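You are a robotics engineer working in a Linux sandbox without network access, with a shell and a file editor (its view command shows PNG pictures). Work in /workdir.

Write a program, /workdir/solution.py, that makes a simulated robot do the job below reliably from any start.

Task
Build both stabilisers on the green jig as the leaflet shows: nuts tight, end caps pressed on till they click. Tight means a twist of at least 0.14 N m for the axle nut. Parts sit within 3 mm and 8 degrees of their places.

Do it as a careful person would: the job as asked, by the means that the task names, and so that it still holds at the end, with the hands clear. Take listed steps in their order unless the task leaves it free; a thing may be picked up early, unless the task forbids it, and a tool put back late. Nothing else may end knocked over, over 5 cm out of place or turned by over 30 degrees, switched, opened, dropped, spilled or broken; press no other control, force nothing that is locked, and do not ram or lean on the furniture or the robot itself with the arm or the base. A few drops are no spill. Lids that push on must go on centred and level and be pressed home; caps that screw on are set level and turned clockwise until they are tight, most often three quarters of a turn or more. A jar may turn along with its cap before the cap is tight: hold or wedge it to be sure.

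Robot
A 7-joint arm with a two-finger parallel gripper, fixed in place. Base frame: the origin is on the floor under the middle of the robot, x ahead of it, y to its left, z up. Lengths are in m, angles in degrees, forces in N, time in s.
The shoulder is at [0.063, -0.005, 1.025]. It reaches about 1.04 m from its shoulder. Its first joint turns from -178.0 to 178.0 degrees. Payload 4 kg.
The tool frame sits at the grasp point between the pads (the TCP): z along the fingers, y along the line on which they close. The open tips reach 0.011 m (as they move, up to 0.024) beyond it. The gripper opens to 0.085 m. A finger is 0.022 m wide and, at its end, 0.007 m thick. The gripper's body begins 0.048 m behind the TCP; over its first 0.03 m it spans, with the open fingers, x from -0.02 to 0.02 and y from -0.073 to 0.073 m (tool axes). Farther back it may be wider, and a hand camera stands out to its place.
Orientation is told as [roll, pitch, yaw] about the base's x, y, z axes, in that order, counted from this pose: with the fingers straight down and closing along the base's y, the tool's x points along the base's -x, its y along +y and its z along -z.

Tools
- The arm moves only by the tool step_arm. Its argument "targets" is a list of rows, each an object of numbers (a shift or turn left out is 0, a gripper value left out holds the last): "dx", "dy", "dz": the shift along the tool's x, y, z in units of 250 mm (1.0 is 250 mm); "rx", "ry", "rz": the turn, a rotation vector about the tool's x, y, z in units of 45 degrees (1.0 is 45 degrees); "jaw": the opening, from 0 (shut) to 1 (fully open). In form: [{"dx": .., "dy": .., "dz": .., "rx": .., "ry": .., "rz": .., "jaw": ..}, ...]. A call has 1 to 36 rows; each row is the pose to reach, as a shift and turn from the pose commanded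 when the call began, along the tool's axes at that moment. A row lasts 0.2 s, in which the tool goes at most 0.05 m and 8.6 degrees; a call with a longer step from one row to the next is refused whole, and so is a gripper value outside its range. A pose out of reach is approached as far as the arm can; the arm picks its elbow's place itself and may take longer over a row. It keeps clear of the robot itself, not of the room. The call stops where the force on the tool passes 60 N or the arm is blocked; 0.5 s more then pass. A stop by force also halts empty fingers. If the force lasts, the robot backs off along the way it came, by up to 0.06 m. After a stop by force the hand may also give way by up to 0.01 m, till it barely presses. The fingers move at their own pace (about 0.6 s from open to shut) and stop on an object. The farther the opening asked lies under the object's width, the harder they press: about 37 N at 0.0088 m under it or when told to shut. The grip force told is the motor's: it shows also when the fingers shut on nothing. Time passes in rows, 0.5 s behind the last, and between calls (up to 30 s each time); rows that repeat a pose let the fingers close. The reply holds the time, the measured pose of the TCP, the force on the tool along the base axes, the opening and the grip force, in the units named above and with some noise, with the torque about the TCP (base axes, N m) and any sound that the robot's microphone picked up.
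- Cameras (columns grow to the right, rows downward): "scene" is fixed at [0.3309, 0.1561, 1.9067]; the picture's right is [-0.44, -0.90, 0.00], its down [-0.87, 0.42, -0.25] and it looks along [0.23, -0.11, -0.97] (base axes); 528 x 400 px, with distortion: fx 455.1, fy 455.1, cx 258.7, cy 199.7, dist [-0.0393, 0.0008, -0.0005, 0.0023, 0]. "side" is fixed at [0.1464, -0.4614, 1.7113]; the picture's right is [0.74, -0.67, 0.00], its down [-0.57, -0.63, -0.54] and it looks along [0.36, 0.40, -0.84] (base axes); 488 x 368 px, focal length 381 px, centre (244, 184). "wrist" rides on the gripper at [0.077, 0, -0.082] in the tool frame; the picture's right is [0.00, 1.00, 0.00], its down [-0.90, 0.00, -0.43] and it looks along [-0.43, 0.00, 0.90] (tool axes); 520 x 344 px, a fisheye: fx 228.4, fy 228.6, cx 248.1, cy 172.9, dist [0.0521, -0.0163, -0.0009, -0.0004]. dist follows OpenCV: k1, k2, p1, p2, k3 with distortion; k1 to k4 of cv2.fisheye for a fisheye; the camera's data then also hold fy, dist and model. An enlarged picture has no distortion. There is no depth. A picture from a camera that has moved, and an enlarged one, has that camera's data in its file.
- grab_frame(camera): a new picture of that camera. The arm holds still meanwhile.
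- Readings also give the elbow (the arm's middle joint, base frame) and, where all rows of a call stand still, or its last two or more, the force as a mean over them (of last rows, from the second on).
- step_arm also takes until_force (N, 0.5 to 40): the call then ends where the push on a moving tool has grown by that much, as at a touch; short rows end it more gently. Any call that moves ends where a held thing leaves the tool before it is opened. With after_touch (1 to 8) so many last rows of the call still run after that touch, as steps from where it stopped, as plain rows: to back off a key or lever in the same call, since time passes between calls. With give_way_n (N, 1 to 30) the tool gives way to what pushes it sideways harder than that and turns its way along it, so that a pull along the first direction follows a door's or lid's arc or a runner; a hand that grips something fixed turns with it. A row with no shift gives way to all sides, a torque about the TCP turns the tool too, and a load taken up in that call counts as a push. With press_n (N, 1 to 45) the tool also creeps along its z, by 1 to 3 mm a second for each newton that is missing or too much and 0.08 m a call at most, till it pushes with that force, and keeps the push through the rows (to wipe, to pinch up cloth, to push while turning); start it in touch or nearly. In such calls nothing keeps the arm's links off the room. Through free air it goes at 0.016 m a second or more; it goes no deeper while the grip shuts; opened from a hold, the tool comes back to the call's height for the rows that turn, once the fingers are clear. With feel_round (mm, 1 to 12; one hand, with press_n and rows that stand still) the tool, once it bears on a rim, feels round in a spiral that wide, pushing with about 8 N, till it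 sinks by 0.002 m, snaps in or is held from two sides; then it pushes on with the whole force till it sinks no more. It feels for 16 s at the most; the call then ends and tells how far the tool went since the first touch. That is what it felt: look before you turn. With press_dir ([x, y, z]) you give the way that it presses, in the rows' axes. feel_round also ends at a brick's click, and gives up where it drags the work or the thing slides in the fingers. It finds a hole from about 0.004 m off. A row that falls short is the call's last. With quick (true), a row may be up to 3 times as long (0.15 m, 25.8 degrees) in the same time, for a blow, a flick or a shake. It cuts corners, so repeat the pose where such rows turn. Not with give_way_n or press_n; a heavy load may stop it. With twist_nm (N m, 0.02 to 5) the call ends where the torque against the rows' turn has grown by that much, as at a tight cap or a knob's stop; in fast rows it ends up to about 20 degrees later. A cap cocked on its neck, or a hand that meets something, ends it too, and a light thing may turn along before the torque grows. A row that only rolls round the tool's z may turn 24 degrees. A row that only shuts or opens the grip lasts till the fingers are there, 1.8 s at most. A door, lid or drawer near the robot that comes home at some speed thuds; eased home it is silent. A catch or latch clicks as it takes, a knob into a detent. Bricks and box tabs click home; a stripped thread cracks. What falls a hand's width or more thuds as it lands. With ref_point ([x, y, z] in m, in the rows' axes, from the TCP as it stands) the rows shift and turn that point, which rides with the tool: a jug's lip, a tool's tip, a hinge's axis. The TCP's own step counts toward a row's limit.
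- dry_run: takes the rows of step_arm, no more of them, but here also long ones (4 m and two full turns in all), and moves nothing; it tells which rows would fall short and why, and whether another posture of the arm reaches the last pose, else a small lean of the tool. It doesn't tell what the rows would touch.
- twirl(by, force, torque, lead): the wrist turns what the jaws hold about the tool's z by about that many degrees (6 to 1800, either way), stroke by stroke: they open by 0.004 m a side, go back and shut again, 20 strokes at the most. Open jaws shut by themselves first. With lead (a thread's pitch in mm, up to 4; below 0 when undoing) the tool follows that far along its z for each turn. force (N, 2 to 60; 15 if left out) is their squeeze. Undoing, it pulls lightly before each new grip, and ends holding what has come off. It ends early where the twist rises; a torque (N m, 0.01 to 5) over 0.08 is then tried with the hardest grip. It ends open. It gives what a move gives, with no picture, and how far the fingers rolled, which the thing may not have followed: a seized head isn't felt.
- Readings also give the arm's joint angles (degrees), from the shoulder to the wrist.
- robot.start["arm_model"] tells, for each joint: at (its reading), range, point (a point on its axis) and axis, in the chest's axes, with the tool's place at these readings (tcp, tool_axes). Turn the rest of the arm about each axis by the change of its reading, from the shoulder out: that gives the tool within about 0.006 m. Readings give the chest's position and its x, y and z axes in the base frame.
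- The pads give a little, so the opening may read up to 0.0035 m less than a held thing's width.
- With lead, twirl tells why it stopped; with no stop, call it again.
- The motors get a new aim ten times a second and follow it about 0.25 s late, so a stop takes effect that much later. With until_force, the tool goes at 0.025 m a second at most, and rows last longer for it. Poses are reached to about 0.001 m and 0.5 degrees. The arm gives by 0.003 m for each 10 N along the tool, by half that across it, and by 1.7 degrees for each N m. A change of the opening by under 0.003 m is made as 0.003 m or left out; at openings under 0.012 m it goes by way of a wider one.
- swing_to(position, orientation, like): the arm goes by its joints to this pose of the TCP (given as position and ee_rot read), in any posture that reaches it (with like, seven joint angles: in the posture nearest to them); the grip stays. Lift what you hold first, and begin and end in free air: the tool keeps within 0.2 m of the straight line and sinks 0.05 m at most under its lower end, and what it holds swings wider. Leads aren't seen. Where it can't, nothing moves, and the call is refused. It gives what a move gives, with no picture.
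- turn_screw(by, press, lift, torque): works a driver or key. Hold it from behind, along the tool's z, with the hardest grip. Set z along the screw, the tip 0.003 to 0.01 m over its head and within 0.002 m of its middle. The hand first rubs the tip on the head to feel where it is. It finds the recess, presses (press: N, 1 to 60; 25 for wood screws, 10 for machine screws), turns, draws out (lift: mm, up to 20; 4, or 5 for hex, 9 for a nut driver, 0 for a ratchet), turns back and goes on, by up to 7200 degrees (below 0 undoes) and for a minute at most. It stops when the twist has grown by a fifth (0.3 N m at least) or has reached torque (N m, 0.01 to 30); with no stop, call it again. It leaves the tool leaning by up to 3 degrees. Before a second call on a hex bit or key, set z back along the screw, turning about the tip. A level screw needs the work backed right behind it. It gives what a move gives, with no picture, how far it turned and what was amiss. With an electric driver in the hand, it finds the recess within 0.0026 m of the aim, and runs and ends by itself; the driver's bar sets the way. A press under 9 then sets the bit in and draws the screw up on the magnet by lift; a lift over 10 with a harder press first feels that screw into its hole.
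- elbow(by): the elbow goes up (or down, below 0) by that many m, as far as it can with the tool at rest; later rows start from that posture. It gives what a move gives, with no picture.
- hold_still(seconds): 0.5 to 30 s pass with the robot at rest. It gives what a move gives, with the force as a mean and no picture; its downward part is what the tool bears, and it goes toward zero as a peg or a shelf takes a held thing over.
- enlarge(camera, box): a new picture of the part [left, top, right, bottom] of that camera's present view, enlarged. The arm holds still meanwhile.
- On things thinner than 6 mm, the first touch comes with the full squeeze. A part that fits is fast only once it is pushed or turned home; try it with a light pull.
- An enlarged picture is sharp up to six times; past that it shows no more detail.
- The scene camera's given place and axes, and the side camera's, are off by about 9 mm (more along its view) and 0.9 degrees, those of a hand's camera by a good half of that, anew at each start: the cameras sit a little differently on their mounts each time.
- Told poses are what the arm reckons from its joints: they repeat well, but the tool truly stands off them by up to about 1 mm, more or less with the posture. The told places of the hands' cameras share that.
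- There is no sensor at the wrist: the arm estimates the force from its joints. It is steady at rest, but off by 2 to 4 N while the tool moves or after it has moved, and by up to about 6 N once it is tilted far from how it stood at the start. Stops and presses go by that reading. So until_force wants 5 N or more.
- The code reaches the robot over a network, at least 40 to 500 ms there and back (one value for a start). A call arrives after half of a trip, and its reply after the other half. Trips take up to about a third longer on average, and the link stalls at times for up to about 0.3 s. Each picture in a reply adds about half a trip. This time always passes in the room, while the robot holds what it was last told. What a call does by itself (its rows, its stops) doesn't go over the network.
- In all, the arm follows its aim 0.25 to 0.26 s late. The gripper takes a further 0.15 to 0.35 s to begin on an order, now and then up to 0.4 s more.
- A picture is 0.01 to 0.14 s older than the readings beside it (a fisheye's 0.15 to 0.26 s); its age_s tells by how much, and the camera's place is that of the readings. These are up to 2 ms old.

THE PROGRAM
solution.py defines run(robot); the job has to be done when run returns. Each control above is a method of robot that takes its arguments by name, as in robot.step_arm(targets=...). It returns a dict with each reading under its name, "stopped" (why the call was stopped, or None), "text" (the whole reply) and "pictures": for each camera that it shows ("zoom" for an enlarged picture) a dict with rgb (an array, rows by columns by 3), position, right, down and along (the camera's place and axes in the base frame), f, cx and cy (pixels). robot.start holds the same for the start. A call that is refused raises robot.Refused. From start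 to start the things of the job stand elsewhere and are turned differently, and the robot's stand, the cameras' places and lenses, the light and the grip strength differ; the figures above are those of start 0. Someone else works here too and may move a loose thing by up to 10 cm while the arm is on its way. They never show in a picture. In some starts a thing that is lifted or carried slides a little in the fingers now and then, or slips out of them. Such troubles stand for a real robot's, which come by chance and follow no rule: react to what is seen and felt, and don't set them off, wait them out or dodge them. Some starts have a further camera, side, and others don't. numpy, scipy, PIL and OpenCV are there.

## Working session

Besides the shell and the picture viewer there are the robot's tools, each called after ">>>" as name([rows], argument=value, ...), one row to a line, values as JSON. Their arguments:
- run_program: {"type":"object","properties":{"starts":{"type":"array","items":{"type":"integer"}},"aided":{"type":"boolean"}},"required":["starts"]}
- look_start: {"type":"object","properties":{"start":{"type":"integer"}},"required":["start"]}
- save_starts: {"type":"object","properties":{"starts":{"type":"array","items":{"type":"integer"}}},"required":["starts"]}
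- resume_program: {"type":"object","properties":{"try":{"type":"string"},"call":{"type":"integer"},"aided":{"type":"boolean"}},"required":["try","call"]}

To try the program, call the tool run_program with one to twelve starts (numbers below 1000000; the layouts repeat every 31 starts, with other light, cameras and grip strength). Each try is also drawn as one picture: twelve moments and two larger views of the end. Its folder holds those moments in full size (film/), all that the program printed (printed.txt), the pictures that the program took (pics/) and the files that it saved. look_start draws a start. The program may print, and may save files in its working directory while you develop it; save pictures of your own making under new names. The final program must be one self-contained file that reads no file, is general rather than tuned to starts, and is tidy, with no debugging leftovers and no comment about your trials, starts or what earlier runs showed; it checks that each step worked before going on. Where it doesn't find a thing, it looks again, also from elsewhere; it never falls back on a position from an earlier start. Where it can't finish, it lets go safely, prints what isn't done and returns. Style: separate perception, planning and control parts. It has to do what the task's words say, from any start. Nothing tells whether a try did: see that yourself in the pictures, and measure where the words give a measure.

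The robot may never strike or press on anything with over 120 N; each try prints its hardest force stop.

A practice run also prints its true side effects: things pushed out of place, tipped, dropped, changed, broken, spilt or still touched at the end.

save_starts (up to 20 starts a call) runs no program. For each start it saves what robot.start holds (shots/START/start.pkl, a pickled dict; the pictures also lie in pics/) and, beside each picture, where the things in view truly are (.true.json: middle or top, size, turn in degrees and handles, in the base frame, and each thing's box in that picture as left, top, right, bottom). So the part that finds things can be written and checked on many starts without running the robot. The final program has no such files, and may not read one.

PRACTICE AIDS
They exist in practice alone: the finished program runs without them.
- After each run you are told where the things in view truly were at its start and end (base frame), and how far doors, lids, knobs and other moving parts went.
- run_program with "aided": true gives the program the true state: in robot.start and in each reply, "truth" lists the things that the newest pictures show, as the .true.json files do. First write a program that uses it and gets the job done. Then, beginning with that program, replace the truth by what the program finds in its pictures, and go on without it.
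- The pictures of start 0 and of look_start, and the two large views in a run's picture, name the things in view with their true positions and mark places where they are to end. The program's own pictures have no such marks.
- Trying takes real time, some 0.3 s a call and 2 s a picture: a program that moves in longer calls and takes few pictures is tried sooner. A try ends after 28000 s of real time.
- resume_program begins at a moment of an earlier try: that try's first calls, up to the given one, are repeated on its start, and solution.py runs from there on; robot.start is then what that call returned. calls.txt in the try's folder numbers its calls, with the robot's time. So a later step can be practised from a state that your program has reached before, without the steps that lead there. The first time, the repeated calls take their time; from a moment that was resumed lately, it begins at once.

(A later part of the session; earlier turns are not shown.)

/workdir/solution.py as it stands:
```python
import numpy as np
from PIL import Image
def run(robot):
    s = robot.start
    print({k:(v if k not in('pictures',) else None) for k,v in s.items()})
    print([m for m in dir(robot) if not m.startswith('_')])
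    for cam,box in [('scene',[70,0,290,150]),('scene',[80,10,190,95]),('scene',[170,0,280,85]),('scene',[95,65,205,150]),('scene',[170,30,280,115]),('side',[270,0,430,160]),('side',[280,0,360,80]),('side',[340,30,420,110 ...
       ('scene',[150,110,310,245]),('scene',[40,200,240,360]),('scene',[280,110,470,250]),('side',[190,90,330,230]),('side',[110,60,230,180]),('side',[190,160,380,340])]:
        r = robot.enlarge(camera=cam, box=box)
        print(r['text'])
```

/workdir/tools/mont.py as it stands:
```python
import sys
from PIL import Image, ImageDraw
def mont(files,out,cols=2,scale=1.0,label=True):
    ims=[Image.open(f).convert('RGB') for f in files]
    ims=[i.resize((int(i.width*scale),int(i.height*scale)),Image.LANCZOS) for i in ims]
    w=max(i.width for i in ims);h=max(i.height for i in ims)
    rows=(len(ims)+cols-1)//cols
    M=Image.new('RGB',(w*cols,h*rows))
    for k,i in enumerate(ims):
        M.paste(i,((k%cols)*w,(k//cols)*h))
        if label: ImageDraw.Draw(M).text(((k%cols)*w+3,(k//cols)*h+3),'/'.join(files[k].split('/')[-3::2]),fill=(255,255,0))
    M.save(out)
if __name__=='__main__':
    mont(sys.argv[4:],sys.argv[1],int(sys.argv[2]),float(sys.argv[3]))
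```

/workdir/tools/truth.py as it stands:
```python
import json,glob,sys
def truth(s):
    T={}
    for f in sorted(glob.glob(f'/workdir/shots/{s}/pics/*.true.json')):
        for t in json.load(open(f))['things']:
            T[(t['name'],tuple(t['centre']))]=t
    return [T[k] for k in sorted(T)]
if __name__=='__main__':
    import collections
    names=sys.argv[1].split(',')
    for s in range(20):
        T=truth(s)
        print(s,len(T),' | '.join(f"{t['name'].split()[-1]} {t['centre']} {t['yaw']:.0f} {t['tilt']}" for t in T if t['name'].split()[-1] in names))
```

View /workdir/tmp/a.png

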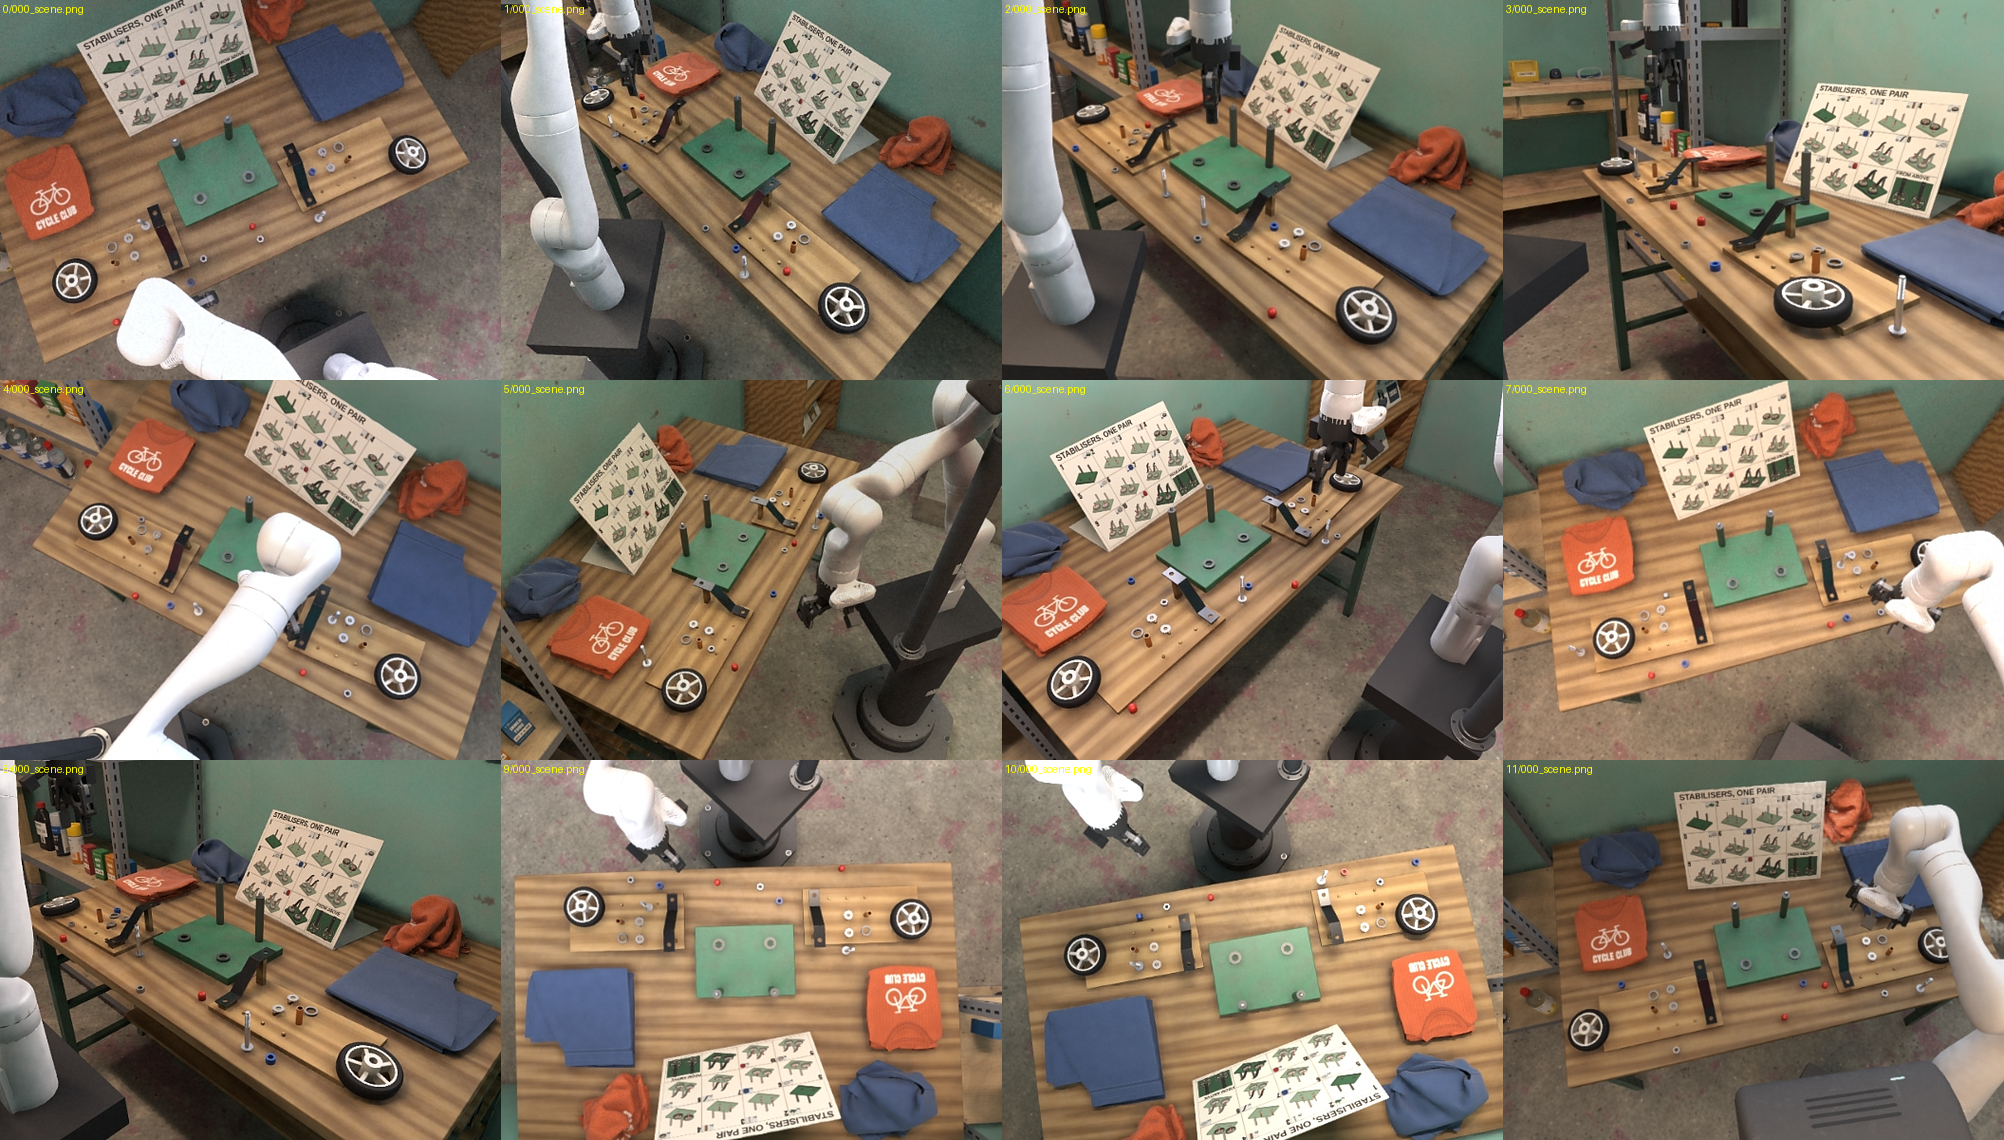

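View /workdir/tmp/b.png

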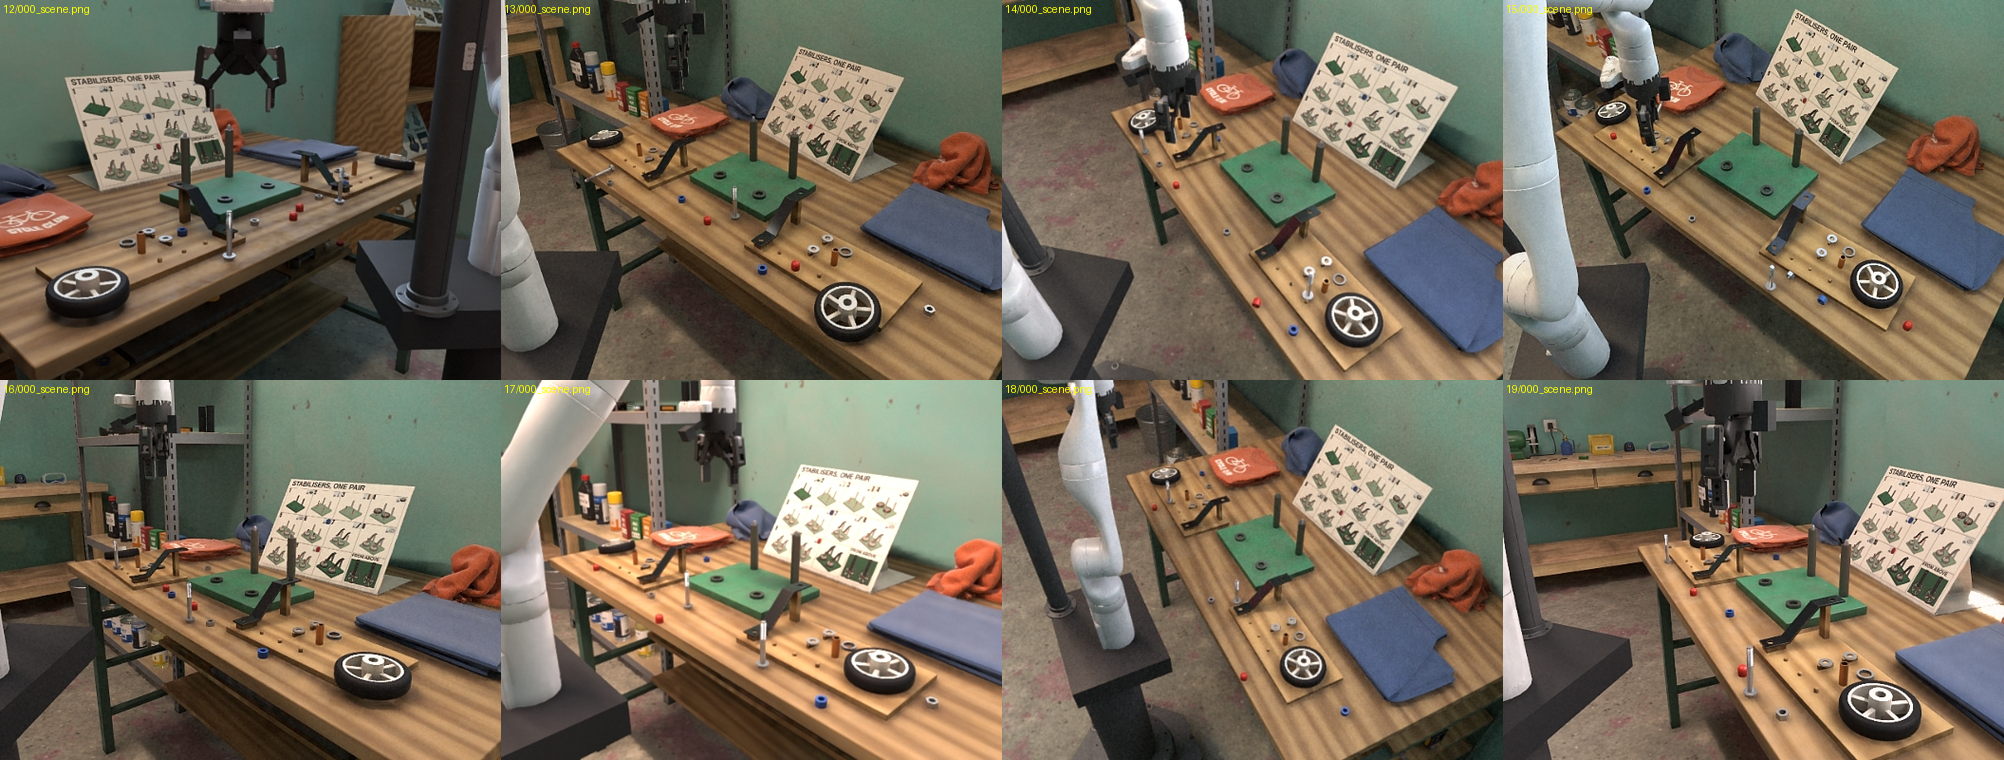

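```bash
cd /workdir && cat > tmp/t.py <<'EOF'
import sys,pickle; sys.path.insert(0,'tools')
from truth import truth
import numpy as np
for names in (['bolt'],['bush','washer'],['spacer','nut','cap'],['wheel','bracket']):
  for s in range(20):
    T=truth(s)
    j=[t for t in T if 'jig' in t['name']][0]
    a=np.radians(j['yaw']);R=np.array([[np.cos(a),np.sin(a)],[-np.sin(a),np.cos(a)]])
    o=[]
    for t in T:
        n=t['name'].split()[-1]
        if n in names:
            p=R@(np.array(t['centre'][:2])-j['centre'][:2])*1000
            o.append(f"{n[:3]} {p[0]:.0f},{p[1]:.0f},{t['centre'][2]*1000-740:.0f}"+(f" T{t['tilt']}" if t['tilt'] else ''))
    print(s,' | '.join(o))
for s in range(20):
    d=pickle.load(open(f'shots/{s}/start.pkl','rb'))
    w=d['pictures']['wrist']
    print(s,d['position'],d['ee_rot'],d['chest position'][2],[int(x) for x in d['joint angles']],len(d['pictures']),w['rgb'].shape,w['f'],w.get('model'),d['pictures']['scene']['rgb'].shape,d['pictures']['scene']['f'])
print({k:v for k,v in w.items() if k!='rgb'})
EOF
python3 tmp/t.py; python3 -c "
import cv2,scipy,numpy;print(cv2.__version__,scipy.__version__,numpy.__version__)"; python3 -c "import torch" ; python3 -c "import matplotlib"; which gcc g++ cc clang; python3 -c "import numba"
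```

```text
0 bol 198,-228,44 | bol -235,-53,56
1 bol -344,-209,44 | bol 309,-251,44
2 bol -37,-183,44 | bol 113,-180,44
3 bol -388,-162,56 | bol 532,-110,44
4 bol -74,-216,44 | bol 257,-78,56
5 bol -450,-15,44 | bol 238,-238,44
6 bol 233,-227,44 | bol -95,-188,44
7 bol -528,-127,44 | bol 249,-72,56
8 bol 316,-225,44 | bol -115,-159,44
9 bol -287,-21,44 | bol 268,-161,56
10 bol -206,-224,44 | bol 338,-71,56
11 bol -288,42,44 | bol 396,-225,44
12 bol -245,-229,44 | bol 143,-204,44
13 bol -349,-257,7 T98 | bol 76,-135,44
14 bol -327,-254,44 | bol 339,-160,56
15 bol -415,8,30 T58 | bol 250,-257,44
16 bol -392,-186,56 | bol 80,-224,44
17 bol 271,-227,44 | bol -21,-175,44
18 bol -359,-181,56 | bol 153,-166,44
19 bol -396,-215,44 | bol 302,-250,44
0 bus 341,-118,31 | bus -343,-112,31 | was 289,-118,22 | was -291,-115,22 | was 290,-68,22 | was -288,-65,22
1 bus -366,-117,31 | bus 347,-120,31 | was -315,-107,22 | was -325,-58,22 | was 295,-120,22 | was 295,-70,22
2 bus -347,-120,31 | bus 351,-100,31 | was -295,-120,22 | was -295,-70,22 | was 299,-103,22 | was 297,-52,22
3 bus -366,-117,31 | bus 342,-100,31 | was -313,-117,22 | was -313,-66,22 | was 291,-101,22 | was 289,-52,22
4 bus -338,-127,31 | bus 354,-106,31 | was -286,-127,22 | was -286,-76,22 | was 301,-109,22 | was 299,-59,22
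5 bus -347,-120,31 | bus 344,-105,31 | was -295,-120,22 | was -295,-70,22 | was 292,-107,22 | was 290,-57,22
6 bus -347,-120,31 | bus 351,-102,31 | was -295,-120,22 | was 299,-105,22 | was -295,-70,22 | was 296,-56,22
7 bus -339,-117,31 | bus 341,-102,31 | was -288,-118,22 | was -286,-69,22 | was 289,-100,22 | was 291,-50,22
8 bus -337,-133,31 | bus 346,-106,31 | was -285,-131,22 | was 294,-108,22 | was -287,-81,22 | was 293,-58,22
9 bus -346,-120,31 | bus 348,-120,31 | was -294,-120,22 | was -295,-70,22 | was 296,-120,22 | was 295,-70,22
10 bus -347,-120,31 | bus 341,-116,31 | was -295,-120,22 | was -295,-70,22 | was 288,-116,22 | was 288,-66,22
11 bus -347,-120,31 | bus 341,-103,31 | was -295,-120,22 | was -295,-70,22 | was 289,-104,22 | was 288,-54,22
12 bus -347,-120,31 | bus 346,-120,31 | was -296,-120,22 | was -295,-70,22 | was 294,-120,22 | was 295,-70,22
13 bus -353,-117,31 | bus 347,-120,31 | was -301,-119,22 | was -299,-69,22 | was 295,-120,22 | was 295,-70,22
14 bus -366,-114,31 | bus 347,-120,31 | was -315,-120,22 | was -309,-70,22 | was 295,-120,22 | was 295,-70,22
15 bus -339,-124,31 | bus 344,-113,31 | was -287,-124,22 | was -286,-74,22 | was 292,-117,22 | was 288,-66,22
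16 bus -370,-129,31 | bus 343,-111,31 | was -317,-134,22 | was -313,-84,22 | was 291,-112,22 | was 291,-62,22
17 bus 347,-120,31 | bus -347,-120,31 | was 295,-120,22 | was -295,-120,22 | was 295,-70,22 | was -295,-70,22
18 bus 347,-120,31 | bus -347,-120,31 | was 295,-120,22 | was -295,-120,22 | was 295,-70,22 | was -295,-70,22
19 bus -346,-120,31 | bus 351,-107,31 | was -295,-121,22 | was -295,-70,22 | was 298,-107,22 | was 298,-58,22
0 nut -130,-196,5 | spa -185,-239,6 | spa 238,-106,18
1 nut -240,-170,17 | spa -201,-264,6 | spa 241,-216,6
2 nut -222,-223,5 | spa -400,-253,6 | spa 244,-78,18
3 nut -216,-238,5 | spa -268,-97,18 | spa 223,-229,6
4 nut -352,-57,17 | spa -150,-238,6 | spa 8,-223,6
5 nut -343,-153,17 | spa -87,-224,6 | spa 299,-235,6
6 nut -241,-54,17 | spa -51,-171,6 | spa -243,81,6
7 nut -267,-28,9 T90 | spa -254,-231,6 | spa 216,-223,6
8 nut -371,-204,17 | spa 368,-218,6 | spa -355,-65,18
9 nut -49,-211,5 | spa -103,-168,6 | spa 238,-223,6
10 nut -364,-189,17 | spa -484,-231,6 T180 | spa 320,-211,9 T90
11 nut -309,-237,5 | spa -432,-18,6 | spa 75,-133,6
12 nut -90,-151,5 | spa -248,-110,18 | spa 242,-157,18
13 nut -284,-260,5 | spa -77,-176,6 | spa 250,-227,6
14 nut -248,-243,5 | spa -255,-39,9 T90 | spa 381,-230,6 T180
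15 nut -23,-234,5 | spa -190,-243,6 | spa 359,-211,9 T90
16 nut -250,46,5 | spa -91,-172,6 | spa 299,-209,6
17 nut -133,-202,5 | spa 409,-238,6 | spa -261,68,6
18 nut -397,-17,5 | spa 577,-89,6 | spa -485,-8,6 T180
19 nut -528,-181,5 | spa -286,89,6 | spa 17,-175,6
0 bra -196,-111,56 | bra 194,-108,56 | whe 507,-177,29 T10 | whe -456,-111,30
1 bra -224,-80,56 | bra 200,-111,56 | whe -529,-163,28 T10 | whe 531,-152,26 T8
2 bra -200,-111,56 | bra 204,-98,56 | whe -531,-127,26 T8 | whe 532,-129,27 T8
3 bra -218,-109,56 | bra 196,-95,56 | whe -490,-189,30 | whe 431,-177,30
4 bra -191,-117,56 | bra 206,-105,56 | whe -460,-120,30 | whe 462,-139,30
5 bra -200,-111,56 | bra 197,-102,56 | whe -481,-150,30 | whe 497,-132,30
6 bra -200,-111,56 | bra 204,-103,56 | whe 527,-117,27 T9 | whe -521,-76,27 T9
7 bra -192,-110,56 | bra 194,-88,56 | whe -427,-116,30 | whe 513,-117,27 T9
8 bra -190,-119,56 | bra 199,-101,56 | whe -493,-174,30 T12 | whe 520,-134,27 T9
9 bra -200,-111,56 | bra 200,-111,56 | whe -471,-103,30 | whe 452,-166,30
10 bra -199,-110,56 | bra 193,-108,56 | whe -443,-78,30 | whe 480,-127,30
11 bra -200,-111,56 | bra 194,-95,56 | whe -533,-133,26 T8 | whe 489,-116,30
12 bra -200,-111,56 | bra 200,-111,56 | whe -491,-193,30 | whe 515,-153,28 T10
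13 bra -206,-115,56 | bra 200,-111,56 | whe -517,-141,29 T11 | whe 440,-216,28 T10
14 bra -219,-120,56 | bra 200,-111,56 | whe -453,-199,28 T10 | whe 435,-120,30
15 bra -192,-117,56 | bra 196,-112,56 | whe -523,-98,26 T8 | whe 431,-109,30
16 bra -222,-133,56 | bra 197,-105,56 | whe -526,-113,30 T12 | whe 486,-153,30
17 bra 200,-111,56 | bra -200,-111,56 | whe 435,-120,30 | whe -507,-94,30 T12
18 bra 200,-111,56 | bra -200,-111,56 | whe -504,-146,30 T12 | whe 435,-120,30
19 bra -200,-111,56 | bra 203,-100,56 | whe -490,-62,30 | whe 438,-107,30
0 [0.3587, 0.2645, 1.0263] [0.0, 0.0, 0.0] 1.0246 [32, 14, -10, 94, 2, 72, 135] 3 (344, 520, 3) 228.4 fisheye (400, 528, 3) 455.1
1 [0.1079, 0.447, 1.0231] [0.2, -0.1, 0.1] 1.025 [83, 20, 0, 85, 0, 73, 96] 3 (344, 520, 3) 228.4 fisheye (400, 528, 3) 433.8
2 [0.3369, 0.2586, 1.046] [0.0, 0.0, 0.0] 1.0248 [36, 10, -7, 94, 1, 74, 135] 3 (344, 520, 3) 228.4 fisheye (400, 528, 3) 462.5
3 [0.275, 0.3971, 1.0059] [0.0, 0.0, 0.0] 1.0249 [61, 21, 0, 87, 0, 71, 118] 3 (344, 520, 3) 228.4 fisheye (400, 528, 3) 519.6
4 [0.455, 0.2973, 1.0413] [0.0, -0.1, -0.1] 1.0247 [30, 26, -10, 73, 4, 80, 139] 3 (344, 520, 3) 228.4 fisheye (400, 528, 3) 434.4
5 [-0.0566, 0.4563, 1.0094] [-0.1, 0.0, 0.0] 1.0248 [93, 25, -16, 82, 7, 73, 69] 3 (344, 520, 3) 228.4 fisheye (400, 528, 3) 499.3
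6 [0.4157, 0.0632, 1.0804] [0.0, 0.0, -0.1] 1.0248 [-46, 29, -88, 91, 29, 88, 137] 3 (344, 520, 3) 228.4 fisheye (400, 528, 3) 441.4
7 [0.472, 0.145, 0.9972] [0.1, 0.0, 0.0] 1.0248 [-12, 26, -47, 90, 20, 71, 141] 3 (344, 520, 3) 228.4 fisheye (400, 528, 3) 425.3
8 [0.3663, 0.2828, 1.0757] [0.0, 0.4, -0.3] 1.0248 [36, 15, -7, 83, 1, 81, 135] 3 (344, 520, 3) 228.4 fisheye (400, 528, 3) 487.0
9 [0.4073, 0.108, 0.9934] [0.0, -0.1, 0.0] 1.0248 [-21, 16, -49, 103, 13, 65, 148] 3 (344, 520, 3) 228.4 fisheye (400, 528, 3) 430.9
10 [0.4575, 0.0447, 1.0452] [0.0, 0.0, 0.0] 1.0246 [-37, 24, -63, 90, 22, 79, 151] 3 (344, 520, 3) 228.4 fisheye (400, 528, 3) 450.4
11 [0.4753, 0.2634, 1.0282] [0.0, 0.0, 0.0] 1.0247 [22, 27, -16, 75, 7, 78, 141] 3 (344, 520, 3) 228.4 fisheye (400, 528, 3) 446.9
12 [0.1253, 0.4421, 1.0006] [-0.1, 0.0, 0.0] 1.0249 [78, 21, -4, 88, 1, 70, 96] 3 (344, 520, 3) 228.4 fisheye (400, 528, 3) 519.6
13 [0.3155, 0.3118, 1.0891] [0.0, 0.0, 0.0] 1.0249 [45, 12, -6, 84, 1, 83, 128] 3 (344, 520, 3) 228.4 fisheye (400, 528, 3) 453.5
14 [0.2717, 0.3711, 1.0372] [0.1, 0.0, 0.0] 1.025 [59, 17, -1, 87, 0, 75, 119] 3 (344, 520, 3) 228.4 fisheye (400, 528, 3) 425.8
15 [0.2066, 0.4111, 0.9884] [0.1, 0.0, 0.1] 1.0248 [69, 20, -1, 92, 0, 67, 109] 3 (344, 520, 3) 228.4 fisheye (400, 528, 3) 446.3
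16 [0.2636, 0.3768, 1.0474] [0.0, -0.1, 0.0] 1.0249 [61, 16, 0, 86, 0, 77, 118] 3 (344, 520, 3) 228.4 fisheye (400, 528, 3) 460.5
17 [0.5358, 0.0895, 1.023] [-0.1, 0.0, 0.1] 1.0247 [-21, 36, -60, 77, 31, 83, 143] 3 (344, 520, 3) 228.4 fisheye (400, 528, 3) 479.1
18 [0.2135, 0.4117, 1.0816] [0.0, 0.0, 0.2] 1.0247 [71, 17, 2, 78, 0, 83, 111] 3 (344, 520, 3) 228.4 fisheye (400, 528, 3) 519.6
19 [0.4407, 0.1319, 1.0609] [0.1, 0.1, 0.1] 1.0247 [-24, 24, -63, 87, 21, 82, 139] 3 (344, 520, 3) 228.4 fisheye (400, 528, 3) 471.1
{'position': array([0.3633, 0.1312, 1.1419]), 'right': array([-8.e-04,  1.e+00,  6.e-04]), 'down': array([9.035e-01, 5.000e-04, 4.286e-01]), 'along': array([ 4.286e-01,  9.000e-04, -9.035e-01]), 'f': 228.4, 'cx': 248.1, 'cy': 172.9, 'fy': 228.6, 'dist': array([ 0.0521, -0.0163, -0.0009, -0.0004]), 'model': 'fisheye', 'age_s': 0.185}
4.12.0 1.16.1 2.3.5Traceback (most recent call last):
  File "<string>", line 1, in <module>
    import torch
ModuleNotFoundError: No module named 'torch'
Traceback (most recent call last):
  File "<string>", line 1, in <module>
    import matplotlib
ModuleNotFoundError: No module named 'matplotlib'
which: no gcc in (/usr/local/sbin:/usr/local/bin:/usr/sbin:/usr/bin:/sbin:/bin)
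which: no g++ in (/usr/local/sbin:/usr/local/bin:/usr/sbin:/usr/bin:/sbin:/bin)
which: no cc in (/usr/local/sbin:/usr/local/bin:/usr/sbin:/usr/bin:/sbin:/bin)
which: no clang in (/usr/local/sbin:/usr/local/bin:/usr/sbin:/usr/bin:/sbin:/bin)
Traceback (most recent call last):
  File "<string>", line 1, in <module>
    import numba
ModuleNotFoundError: No module named 'numba'
```

```bash
cd /workdir && mkdir -p exp && cat > exp/lib0.py <<'EOF'
import numpy as np, pickle, time
from scipy.spatial.transform import Rotation as Rot
R0=np.diag([-1.,1,-1])
def down(yaw): return Rot.from_euler('z',yaw,degrees=True).as_matrix()@R0
class Arm:
    def __init__(s,robot):
        s.robot=robot; s.take(robot.start); s.jaw=1
    def take(s,r):
        s.r=r; s.p=np.array(r['position']); s.R=Rot.from_euler('xyz',r['ee_rot'],degrees=True).as_matrix()@R0
        return r
    def move(s,p=None,R=None,w=None,step=0.04,astep=8,**kw):
        p=s.p if p is None else np.array(p); R=s.R if R is None else R
        d=s.R.T@(p-s.p); rv=Rot.from_matrix(s.R.T@R).as_rotvec(degrees=True)
        n=int(max(1,np.ceil(np.linalg.norm(d)/step),np.ceil(np.linalg.norm(rv)/astep)))
        rows=[]
        for k in range(1,n+1):
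            a=k/n
            row=dict(zip(['dx','dy','dz','rx','ry','rz'],[*map(float,a*d/0.25),*map(float,a*rv/45)]))
            if w is not None: row['jaw']=w/0.085
            rows.append(row)
        return s.take(s.robot.step_arm(targets=rows,**kw))
def proj_fish(c,P):
    q=np.array([c['right'],c['down'],c['along']])@(np.array(P)-c['position'])
    r=np.hypot(q[0],q[1]); th=np.arctan2(r,q[2]); k=c['dist']
    td=th*(1+k[0]*th**2+k[1]*th**4+k[2]*th**6+k[3]*th**8)
    return c['cx']+c['f']*td*q[0]/r, c['cy']+c['fy']*td*q[1]/r
def zoom_at(arm,P,z):
    c=dict(arm.robot.start['pictures']['wrist'])
    c['position']=arm.p+arm.R@[0.077,0,-0.082]; c['right']=arm.R@[0,1,0]; c['down']=arm.R@[-.903,0,-.43]; c['along']=arm.R@[-.43,0,.903]
    u,v=proj_fish(c,P); w=260/z; h=172/z
    return arm.robot.enlarge(camera='wrist',box=[int(u-w),int(v-h),int(u+w),int(v+h)])
EOF
cat > exp/e1.py <<'EOF'
def run(robot):
    a=Arm(robot)
    t=time.time(); r=a.move([0.45,0.2,1.05],down(-90)); print(time.time()-t, r['text'], list(r.keys()), r['pictures'].keys())
    r=a.move([0.55,0.3,1.05],down(-170)); print(r['text'])
    r=robot.grab_frame(camera='wrist'); print(r['text'],r.keys())
    r=robot.enlarge(camera='wrist',box=[120,40,380,212]); print(r['text'],r.keys(),{k:v for k,v in r['pictures']['zoom'].items() if k!='rgb'})
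    r=robot.enlarge(camera='wrist',box=[150,40,322,212]); print(r['text'],r['pictures']['zoom']['rgb'].shape)
    r=robot.enlarge(camera='side',box=[90,0,210,120])
    for P,yaw in [([0.612,0.305,0.79],-130),([0.553,0.413,0.771],-130),([0.55,0.361,0.762],-130),([0.554,0.526,0.78],-130),([0.426,0.255,0.746],-90),([0.469,0.2,0.745],-90),([0.61,0.14,0.765],-90),([0.745,0.14,0.88],-90)]:
        r=a.move([a.p[0],a.p[1],0.96]);r=a.move([P[0],P[1],0.96],down(yaw))
        r=a.move([P[0],P[1],P[2]+0.07]); print(r['text'])
        robot.grab_frame(camera='wrist')
        zoom_at(a,P,3); zoom_at(a,P,6)
    for w in (0.085,0.05,0.02,0):
        r=a.move(w=w); print(r['text'])
        robot.grab_frame(camera='wrist')
    zoom_at(a,a.p+a.R@[0,0,0.02],4)
EOF
cat exp/lib0.py exp/e1.py > solution.py
```

```text
(no output)
```

>>> run_program(starts=[0])

```text
start 0: the program ran to its end; ended at 59 s after 63 calls; force stops 0; side effects: none; picture: runs/003_start0/film.png
truly, at the start (base frame, m): stabiliser jig middle [0.665, 0.07, 0.818], turned -90.0 degrees; axle bolt middle [0.612, 0.305, 0.796], turned -22.0 degrees; brass bush middle [0.553, 0.413, 0.771], turned -93.0 degrees; stabiliser wheel middle [0.554, 0.526, 0.77], turned -173.0 degrees; wide washer middle [0.6, 0.358, 0.762], turned -93.0 degrees; wide washer middle [0.55, 0.361, 0.762], turned -93.0 degrees; spacer middle [0.426, 0.255, 0.746], turned 11.0 degrees; cranked bracket middle [0.554, 0.266, 0.796], turned -93.0 degrees; axle bolt middle [0.437, -0.128, 0.784], turned 107.0 degrees; brass bush middle [0.547, -0.271, 0.771], turned -90.0 degrees; stabiliser wheel middle [0.488, -0.437, 0.769], turned 63.0 degrees; wide washer middle [0.597, -0.22, 0.762], turned -90.0 degrees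; wide washer middle [0.547, -0.219, 0.762], turned -90.0 degrees; spacer middle [0.559, -0.168, 0.758], turned -86.0 degrees; cranked bracket middle [0.557, -0.124, 0.796], turned -90.0 degrees; axle nut middle [0.469, 0.2, 0.745], turned 56.0 degrees
truly, at the end (base frame, m): stabiliser jig middle [0.665, 0.07, 0.818], turned -90.0 degrees; axle bolt middle [0.612, 0.305, 0.796], turned -22.0 degrees; brass bush middle [0.553, 0.413, 0.771], turned -93.0 degrees; stabiliser wheel middle [0.554, 0.526, 0.77], turned -173.0 degrees; wide washer middle [0.6, 0.358, 0.762], turned -93.0 degrees; wide washer middle [0.55, 0.361, 0.762], turned -93.0 degrees; spacer middle [0.426, 0.255, 0.746], turned 11.0 degrees; cranked bracket middle [0.554, 0.266, 0.796], turned -93.0 degrees; axle bolt middle [0.437, -0.128, 0.784], turned 107.0 degrees; brass bush middle [0.547, -0.271, 0.771], turned -90.0 degrees; stabiliser wheel middle [0.488, -0.437, 0.769], turned 63.0 degrees; wide washer middle [0.597, -0.22, 0.762], turned -90.0 degrees; wide washer middle [0.547, -0.219, 0.762], turned -90.0 degrees; spacer middle [0.559, -0.168, 0.758], turned -86.0 degrees; cranked bracket middle [0.557, -0.124, 0.796], turned -90.0 degrees; axle nut middle [0.469, 0.2, 0.745], turned 56.0 degrees
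grip_width: 0.085
finger_force: 0.1
joint angles: [18.3, 46.4, 7.9, 76.6, -6.9, 57.7, 80.8]
elbow: [0.351, 0.0911, 1.315]
joints allow a turn about the tool's z of: [290.0, -130.0]
chest position: [-0.0001, -0.0001, 1.0246]
chest axes: [[1.0, 0.0, 0.0], [0.0, 1.0, 0.0], [0.0, 0.0, 1.0]]
t: 52.0
position: [0.744, 0.1397, 0.9495]
ee_rot: [0.3, -0.2, -90.0]
wrist_force: [0.2, 0.0, -1.3]
moment: [-0.11, -0.08, 0.02]
grip_width: 0.085
finger_force: 0.1
joint angles: [11.7, 70.7, 11.3, 1.4, -11.0, 107.8, 78.7]
elbow: [0.4499, 0.075, 1.163]
joints allow a turn about the tool's z of: [250.0, -90.0]
chest position: [-0.0001, -0.0001, 1.0246]
chest axes: [[1.0, 0.0, 0.0], [0.0, 1.0, 0.0], [0.0, 0.0, 1.0]]
t: 53.6
position: [0.744, 0.1398, 0.9496]
ee_rot: [0.3, -0.2, -90.0]
wrist_force: [0.2, 0.0, -1.0]
mean force: [0.16, 0.0, -1.06]
moment: [-0.11, -0.08, 0.0]
grip_width: 0.085
finger_force: 0.0
joint angles: [11.7, 70.7, 11.3, 1.4, -11.0, 107.8, 78.7]
elbow: [0.4499, 0.075, 1.163]
joints allow a turn about the tool's z of: [250.0, -90.0]
chest position: [-0.0001, -0.0001, 1.0246]
chest axes: [[1.0, 0.0, 0.0], [0.0, 1.0, 0.0], [0.0, 0.0, 1.0]]
t: 55.1
position: [0.744, 0.1398, 0.9495]
ee_rot: [0.3, -0.2, -90.0]
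wrist_force: [0.2, 0.0, -1.0]
mean force: [0.17, 0.04, -1.06]
moment: [-0.11, -0.07, -0.02]
grip_width: 0.0499
finger_force: 0.1
joint angles: [11.7, 70.7, 11.3, 1.4, -11.0, 107.8, 78.7]
elbow: [0.4499, 0.075, 1.163]
joints allow a turn about the tool's z of: [250.0, -90.0]
chest position: [-0.0001, -0.0001, 1.0246]
chest axes: [[1.0, 0.0, 0.0], [0.0, 1.0, 0.0], [0.0, 0.0, 1.0]]
t: 56.6
position: [0.744, 0.1398, 0.9495]
ee_rot: [0.3, -0.2, -90.0]
wrist_force: [0.2, 0.0, -1.1]
mean force: [0.15, 0.04, -1.06]
moment: [-0.11, -0.06, 0.0]
grip_width: 0.0199
finger_force: 0.1
joint angles: [11.7, 70.7, 11.3, 1.4, -11.0, 107.8, 78.7]
elbow: [0.4499, 0.075, 1.163]
joints allow a turn about the tool's z of: [250.0, -90.0]
chest position: [-0.0001, -0.0001, 1.0246]
chest axes: [[1.0, 0.0, 0.0], [0.0, 1.0, 0.0], [0.0, 0.0, 1.0]]
t: 58.3
position: [0.744, 0.1398, 0.9496]
ee_rot: [0.3, -0.2, -90.0]
wrist_force: [0.2, 0.0, -1.1]
mean force: [0.2, 0.01, -1.06]
moment: [-0.11, -0.07, -0.02]
grip_width: 0.0
finger_force: 28.3
joint angles: [11.7, 70.7, 11.3, 1.4, -11.0, 107.8, 78.7]
elbow: [0.4499, 0.075, 1.163]
joints allow a turn about the tool's z of: [250.0, -90.0]
chest position: [-0.0001, -0.0001, 1.0246]
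chest axes: [[1.0, 0.0, 0.0], [0.0, 1.0, 0.0], [0.0, 0.0, 1.0]]
```

```bash
cd /workdir; ls runs/*/pics | tail -70 | tr '\n' ' '; grep -v -e chest -e elbow runs/003_start0/printed.txt | head -c 5000; head -30 runs/003_start0/calls.txt | cut -c1-200
```

```text
000_side.json 000_side.png 000_wrist.json 000_wrist.png 004_wrist.json 004_wrist.png 005_zoom.json 005_zoom.png 006_zoom.json 006_zoom.png 007_zoom.json 007_zoom.png 012_wrist.json 012_wrist.png 013_zoom.json 013_zoom.png 014_zoom.json 014_zoom.png 019_wrist.json 019_wrist.png 020_zoom.json 020_zoom.png 021_zoom.json 021_zoom.png 026_wrist.json 026_wrist.png 027_zoom.json 027_zoom.png 028_zoom.json 028_zoom.png 033_wrist.json 033_wrist.png 034_zoom.json 034_zoom.png 035_zoom.json 035_zoom.png 040_wrist.json 040_wrist.png 041_zoom.json 041_zoom.png 042_zoom.json 042_zoom.png 047_wrist.json 047_wrist.png 048_zoom.json 048_zoom.png 049_zoom.json 049_zoom.png 054_wrist.json 054_wrist.png 055_zoom.json 055_zoom.png 056_zoom.json 056_zoom.png 061_wrist.json 061_wrist.png 062_zoom.json 062_zoom.png 063_zoom.json 063_zoom.png 065_wrist.json 065_wrist.png 067_wrist.json 067_wrist.png 069_wrist.json 069_wrist.png 072_wrist.json 072_wrist.png 073_zoom.json 073_zoom.png 1.643610954284668 t: 3.0
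position: [0.4501, 0.2, 1.0503]
ee_rot: [0.0, 0.1, -90.1]
wrist_force: [-0.8, -0.2, 0.0]
moment: [-0.02, -0.17, -0.1]
grip_width: 0.085
finger_force: 0.1
joint angles: [31.2, 18.0, 6.0, 84.0, -2.0, 78.1, 64.8]
joints allow a turn about the tool's z of: [290.0, -120.0]
t: 5.7
position: [0.5497, 0.3008, 1.0489]
ee_rot: [0.3, -0.1, -169.8]
wrist_force: [-1.1, -0.4, 0.4]
moment: [-0.02, -0.29, -0.05]
grip_width: 0.085
finger_force: 0.2
joint angles: [41.0, 38.9, 22.4, 51.4, -13.6, 91.9, -13.5]
joints allow a turn about the tool's z of: [180.0, -210.0]
taken dict_keys(['stopped', 'text', 'taken', 'pictures'])
1.60 times; it has an f, cx and cy of its own dict_keys(['stopped', 'text', '1.60 times; it has an f, cx and cy of its own', 'pictures']) {'position': array([0.6245, 0.3153, 1.1299]), 'right': array([ 0.1797, -0.9837,  0.0046]), 'down': array([-0.8879, -0.1602,  0.4312]), 'along': array([-0.4234, -0.0815, -0.9023]), 'f': 366.0, 'cx': 255.1, 'cy': 358.1, 'age_s': 0.166}
2.59 times; it has an f, cx and cy of its own (520, 520, 3)
t: 10.8
position: [0.6124, 0.3056, 0.8608]
ee_rot: [0.0, -0.1, -130.2]
wrist_force: [0.1, 0.6, -0.3]
moment: [-0.19, -0.02, -0.08]
grip_width: 0.085
finger_force: 0.0
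joint angles: [34.5, 53.2, 13.4, 57.4, -11.3, 70.6, 27.3]
joints allow a turn about the tool's z of: [220.0, -170.0]
t: 17.0
position: [0.5528, 0.4137, 0.8429]
ee_rot: [-0.1, 0.2, -129.8]
wrist_force: [-0.7, -0.3, -0.6]
moment: [0.0, -0.23, -0.06]
grip_width: 0.085
finger_force: 0.1
joint angles: [45.0, 55.9, 13.0, 54.9, -11.6, 70.2, 16.6]
joints allow a turn about the tool's z of: [210.0, -180.0]
t: 23.0
position: [0.5507, 0.3611, 0.8318]
ee_rot: [-0.1, -0.1, -130.2]
wrist_force: [-1.4, 0.7, 0.0]
moment: [-0.2, -0.26, -0.09]
grip_width: 0.085
finger_force: 0.1
joint angles: [42.1, 51.9, 12.5, 65.9, -11.1, 63.5, 20.5]
joints allow a turn about the tool's z of: [220.0, -190.0]
t: 29.4
position: [0.5531, 0.5254, 0.8494]
ee_rot: [0.1, 0.3, -130.0]
wrist_force: [0.3, -0.4, -1.2]
moment: [0.03, -0.11, -0.11]
grip_width: 0.085
finger_force: 0.0
joint angles: [48.1, 74.1, 14.2, 12.3, -13.6, 93.7, 4.9]
joints allow a turn about the tool's z of: [180.0, -170.0]
t: 36.6
position: [0.4265, 0.255, 0.8161]
ee_rot: [-0.3, 0.0, -90.3]
wrist_force: [-0.7, 0.4, 0.3]
moment: [-0.15, -0.21, 0.02]
grip_width: 0.085
finger_force: 0.1
joint angles: [38.3, 35.7, 5.5, 104.5, -5.1, 40.3, 59.8]
joints allow a turn about the tool's z of: [290.0, -180.0]
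t: 41.4
position: [0.4698, 0.2003, 0.8151]
ee_rot: [0.2, -0.1, -89.7]
wrist_force: [-0.3, 0.5, -0.6]
moment: [-0.12, -0.18, 0.03]
grip_width: 0.085
finger_force: 0.1
joint angles: [30.6, 36.5, 6.8, 103.0, -5.8, 40.7, 69.6]
joints allow a turn about the tool's z of: [300.0, -170.0]
t: 46.8
position: [0.61, 0.1399, 0.8355]
ee_rot: [-0.3, 0.1, -90.1]
wrist_force: [-1.1, 1.0, 0.6]
moment: [-0.28, -0.16, -0.07]
grip_width: 0.085
finger_force: 0.1
joint angles: [18.3, 46.4, 7.9, 76.6, -6.9, 57.7, 80.8]
joints allow a turn about the tool's z of: [290.0, -130.0]
t: 52.0
position: [0.744, 0.1397, 0.9495]
ee_rot: [0.3, -0.2, -90.0]
wrist_force: [0.2, 0.0, -1.3]
moment: [-0.11, -0.08, 0.02]
grip_width: 0.085
finger_force: 0.1
joint angles: [11.7, 70.7, 11.3, 1.4, -11.0, 107.8, 78.7]
joints allow a turn about the tool's z of: [250.0, -90.0]
t: 53.6
position: [0.744, 0.1398, 0.9496]
ee_rot: [0.3, -0.2, -90.0]
wrist_force: [0.2, 0.0, -1.0]
mean force: [0.16, 0.0, -1.06]
moment: [-0.11, -0.08, 0.0]
grip_width: 0.085
finger_force: 0.0
joint angles: [11.7, 70.7, 11.3, 1.4, -11.0, 107.8, 78.7]
joints allow a turn about the tool's z of: [250.0, -90.0]
t: 55.1
position: [0.744, 0.1398, 0.9495]
ee_rot: [0.3, -0.2, -90.0]
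wrist_force: [0.2, 0.0, -1.0]
mean force: [0.17, 0.04, -1.06]
moment: [-0.11, -0.07, -0.02]
grip_width: 0.0499
finger_force: 0.1
joint angles: [11.7, 70.7, 11.3, 1.4, -11.0, 107.8, 78.7]
joints allow a turn about the tool's z of: [250.0, -90.0]
t: 56.6
position: [0.744, 0.1398, 0.9495]
ee_rot: [0.3, -0.2, -90.0]
wrist_force: [0.2, 0.0, -1.1]
mean force: [0.15, 0.04, -1.06]
moment: [-0.11, -0.06, 0.0]
grip_width: 0.0199
finger_force: 0.1
joint angles: [11.7, 70.7, 11.3, 1.4, -11.0, 107.8, 78.7]
joints allow a turn about the tool's z of: [250.0, -90.0]
t: 58.3
position: [0.744, 0.1398, 0.9496]
ee_rot: [0.3, -0.2, -90.0]
wrist_force: [0.2, 0.0, -1.1]
mean force: [0.2, 0.01, -1.06]
moment: [-0.11, -0.07, -0.02]
grip_width: 0.0
finger_force: 28.3
joint angles: [11.7, 70.7, 11.3, 1.4, -11.0, 107.8, 78.7]
joints allow a turn about the tool's z of: [250.0, -90.0]
1 3.0 s step_arm
2 5.7 s step_arm
3 5.8 s grab_frame
4 6.1 s enlarge
5 6.3 s enlarge
6 6.6 s enlarge
7 7.9 s step_arm
8 9.6 s step_arm
9 10.8 s step_arm
10 10.9 s grab_frame
11 11.2 s enlarge
12 11.5 s enlarge
13 13.5 s step_arm
14 15.0 s step_arm
15 17.0 s step_arm
16 17.2 s grab_frame
17 17.4 s enlarge
18 17.6 s enlarge
19 19.7 s step_arm
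20 21.5 s step_arm
21 23.0 s step_arm
22 23.1 s grab_frame
23 23.4 s enlarge
24 23.6 s enlarge
25 25.1 s step_arm
26 27.9 s step_arm
27 29.4 s step_arm
28 29.5 s grab_frame
29 29.8 s enlarge
30 30.0 s enlarge
```

```bash
cd /workdir && P=runs/003_start0/pics; python3 tools/mont.py tmp/a.png 3 1.0 $P/{004_wrist,005_zoom,006_zoom,007_zoom,012_wrist,026_wrist,065_wrist,069_wrist,073_zoom}.png; python3 tools/mont.py tmp/b.png 4 1.0 $P/0{13,14,20,21,27,28,34,35,41,42,48,49,55,56,62,63}_zoom.png; head -14 runs/003_start0/printed.txt | tail -4 | cut -c1-600; cat $P/028_zoom.json
```

```text
chest position: [-0.0001, -0.0001, 1.0246]
chest axes: [[1.0, 0.0, 0.0], [0.0, 1.0, 0.0], [0.0, 0.0, 1.0]] ['stopped', 'text', 't', 'position', 'ee_rot', 'wrist_force', 'moment', 'grip_width', 'finger_force', 'joint angles', 'elbow', "joints allow a turn about the tool's z of", 'chest position', 'chest axes', 'pictures'] dict_keys([])
t: 5.7
position: [0.5497, 0.3008, 1.0489]
{"position": [0.5999, 0.4198, 0.913], "right": [0.7638, -0.6454, -0.0019], "down": [-0.5819, -0.6899, 0.4306], "along": [-0.2792, -0.3279, -0.9026], "f": 1357.9, "cx": 266.5, "cy": 226.0, "age_s": 0.151}
```

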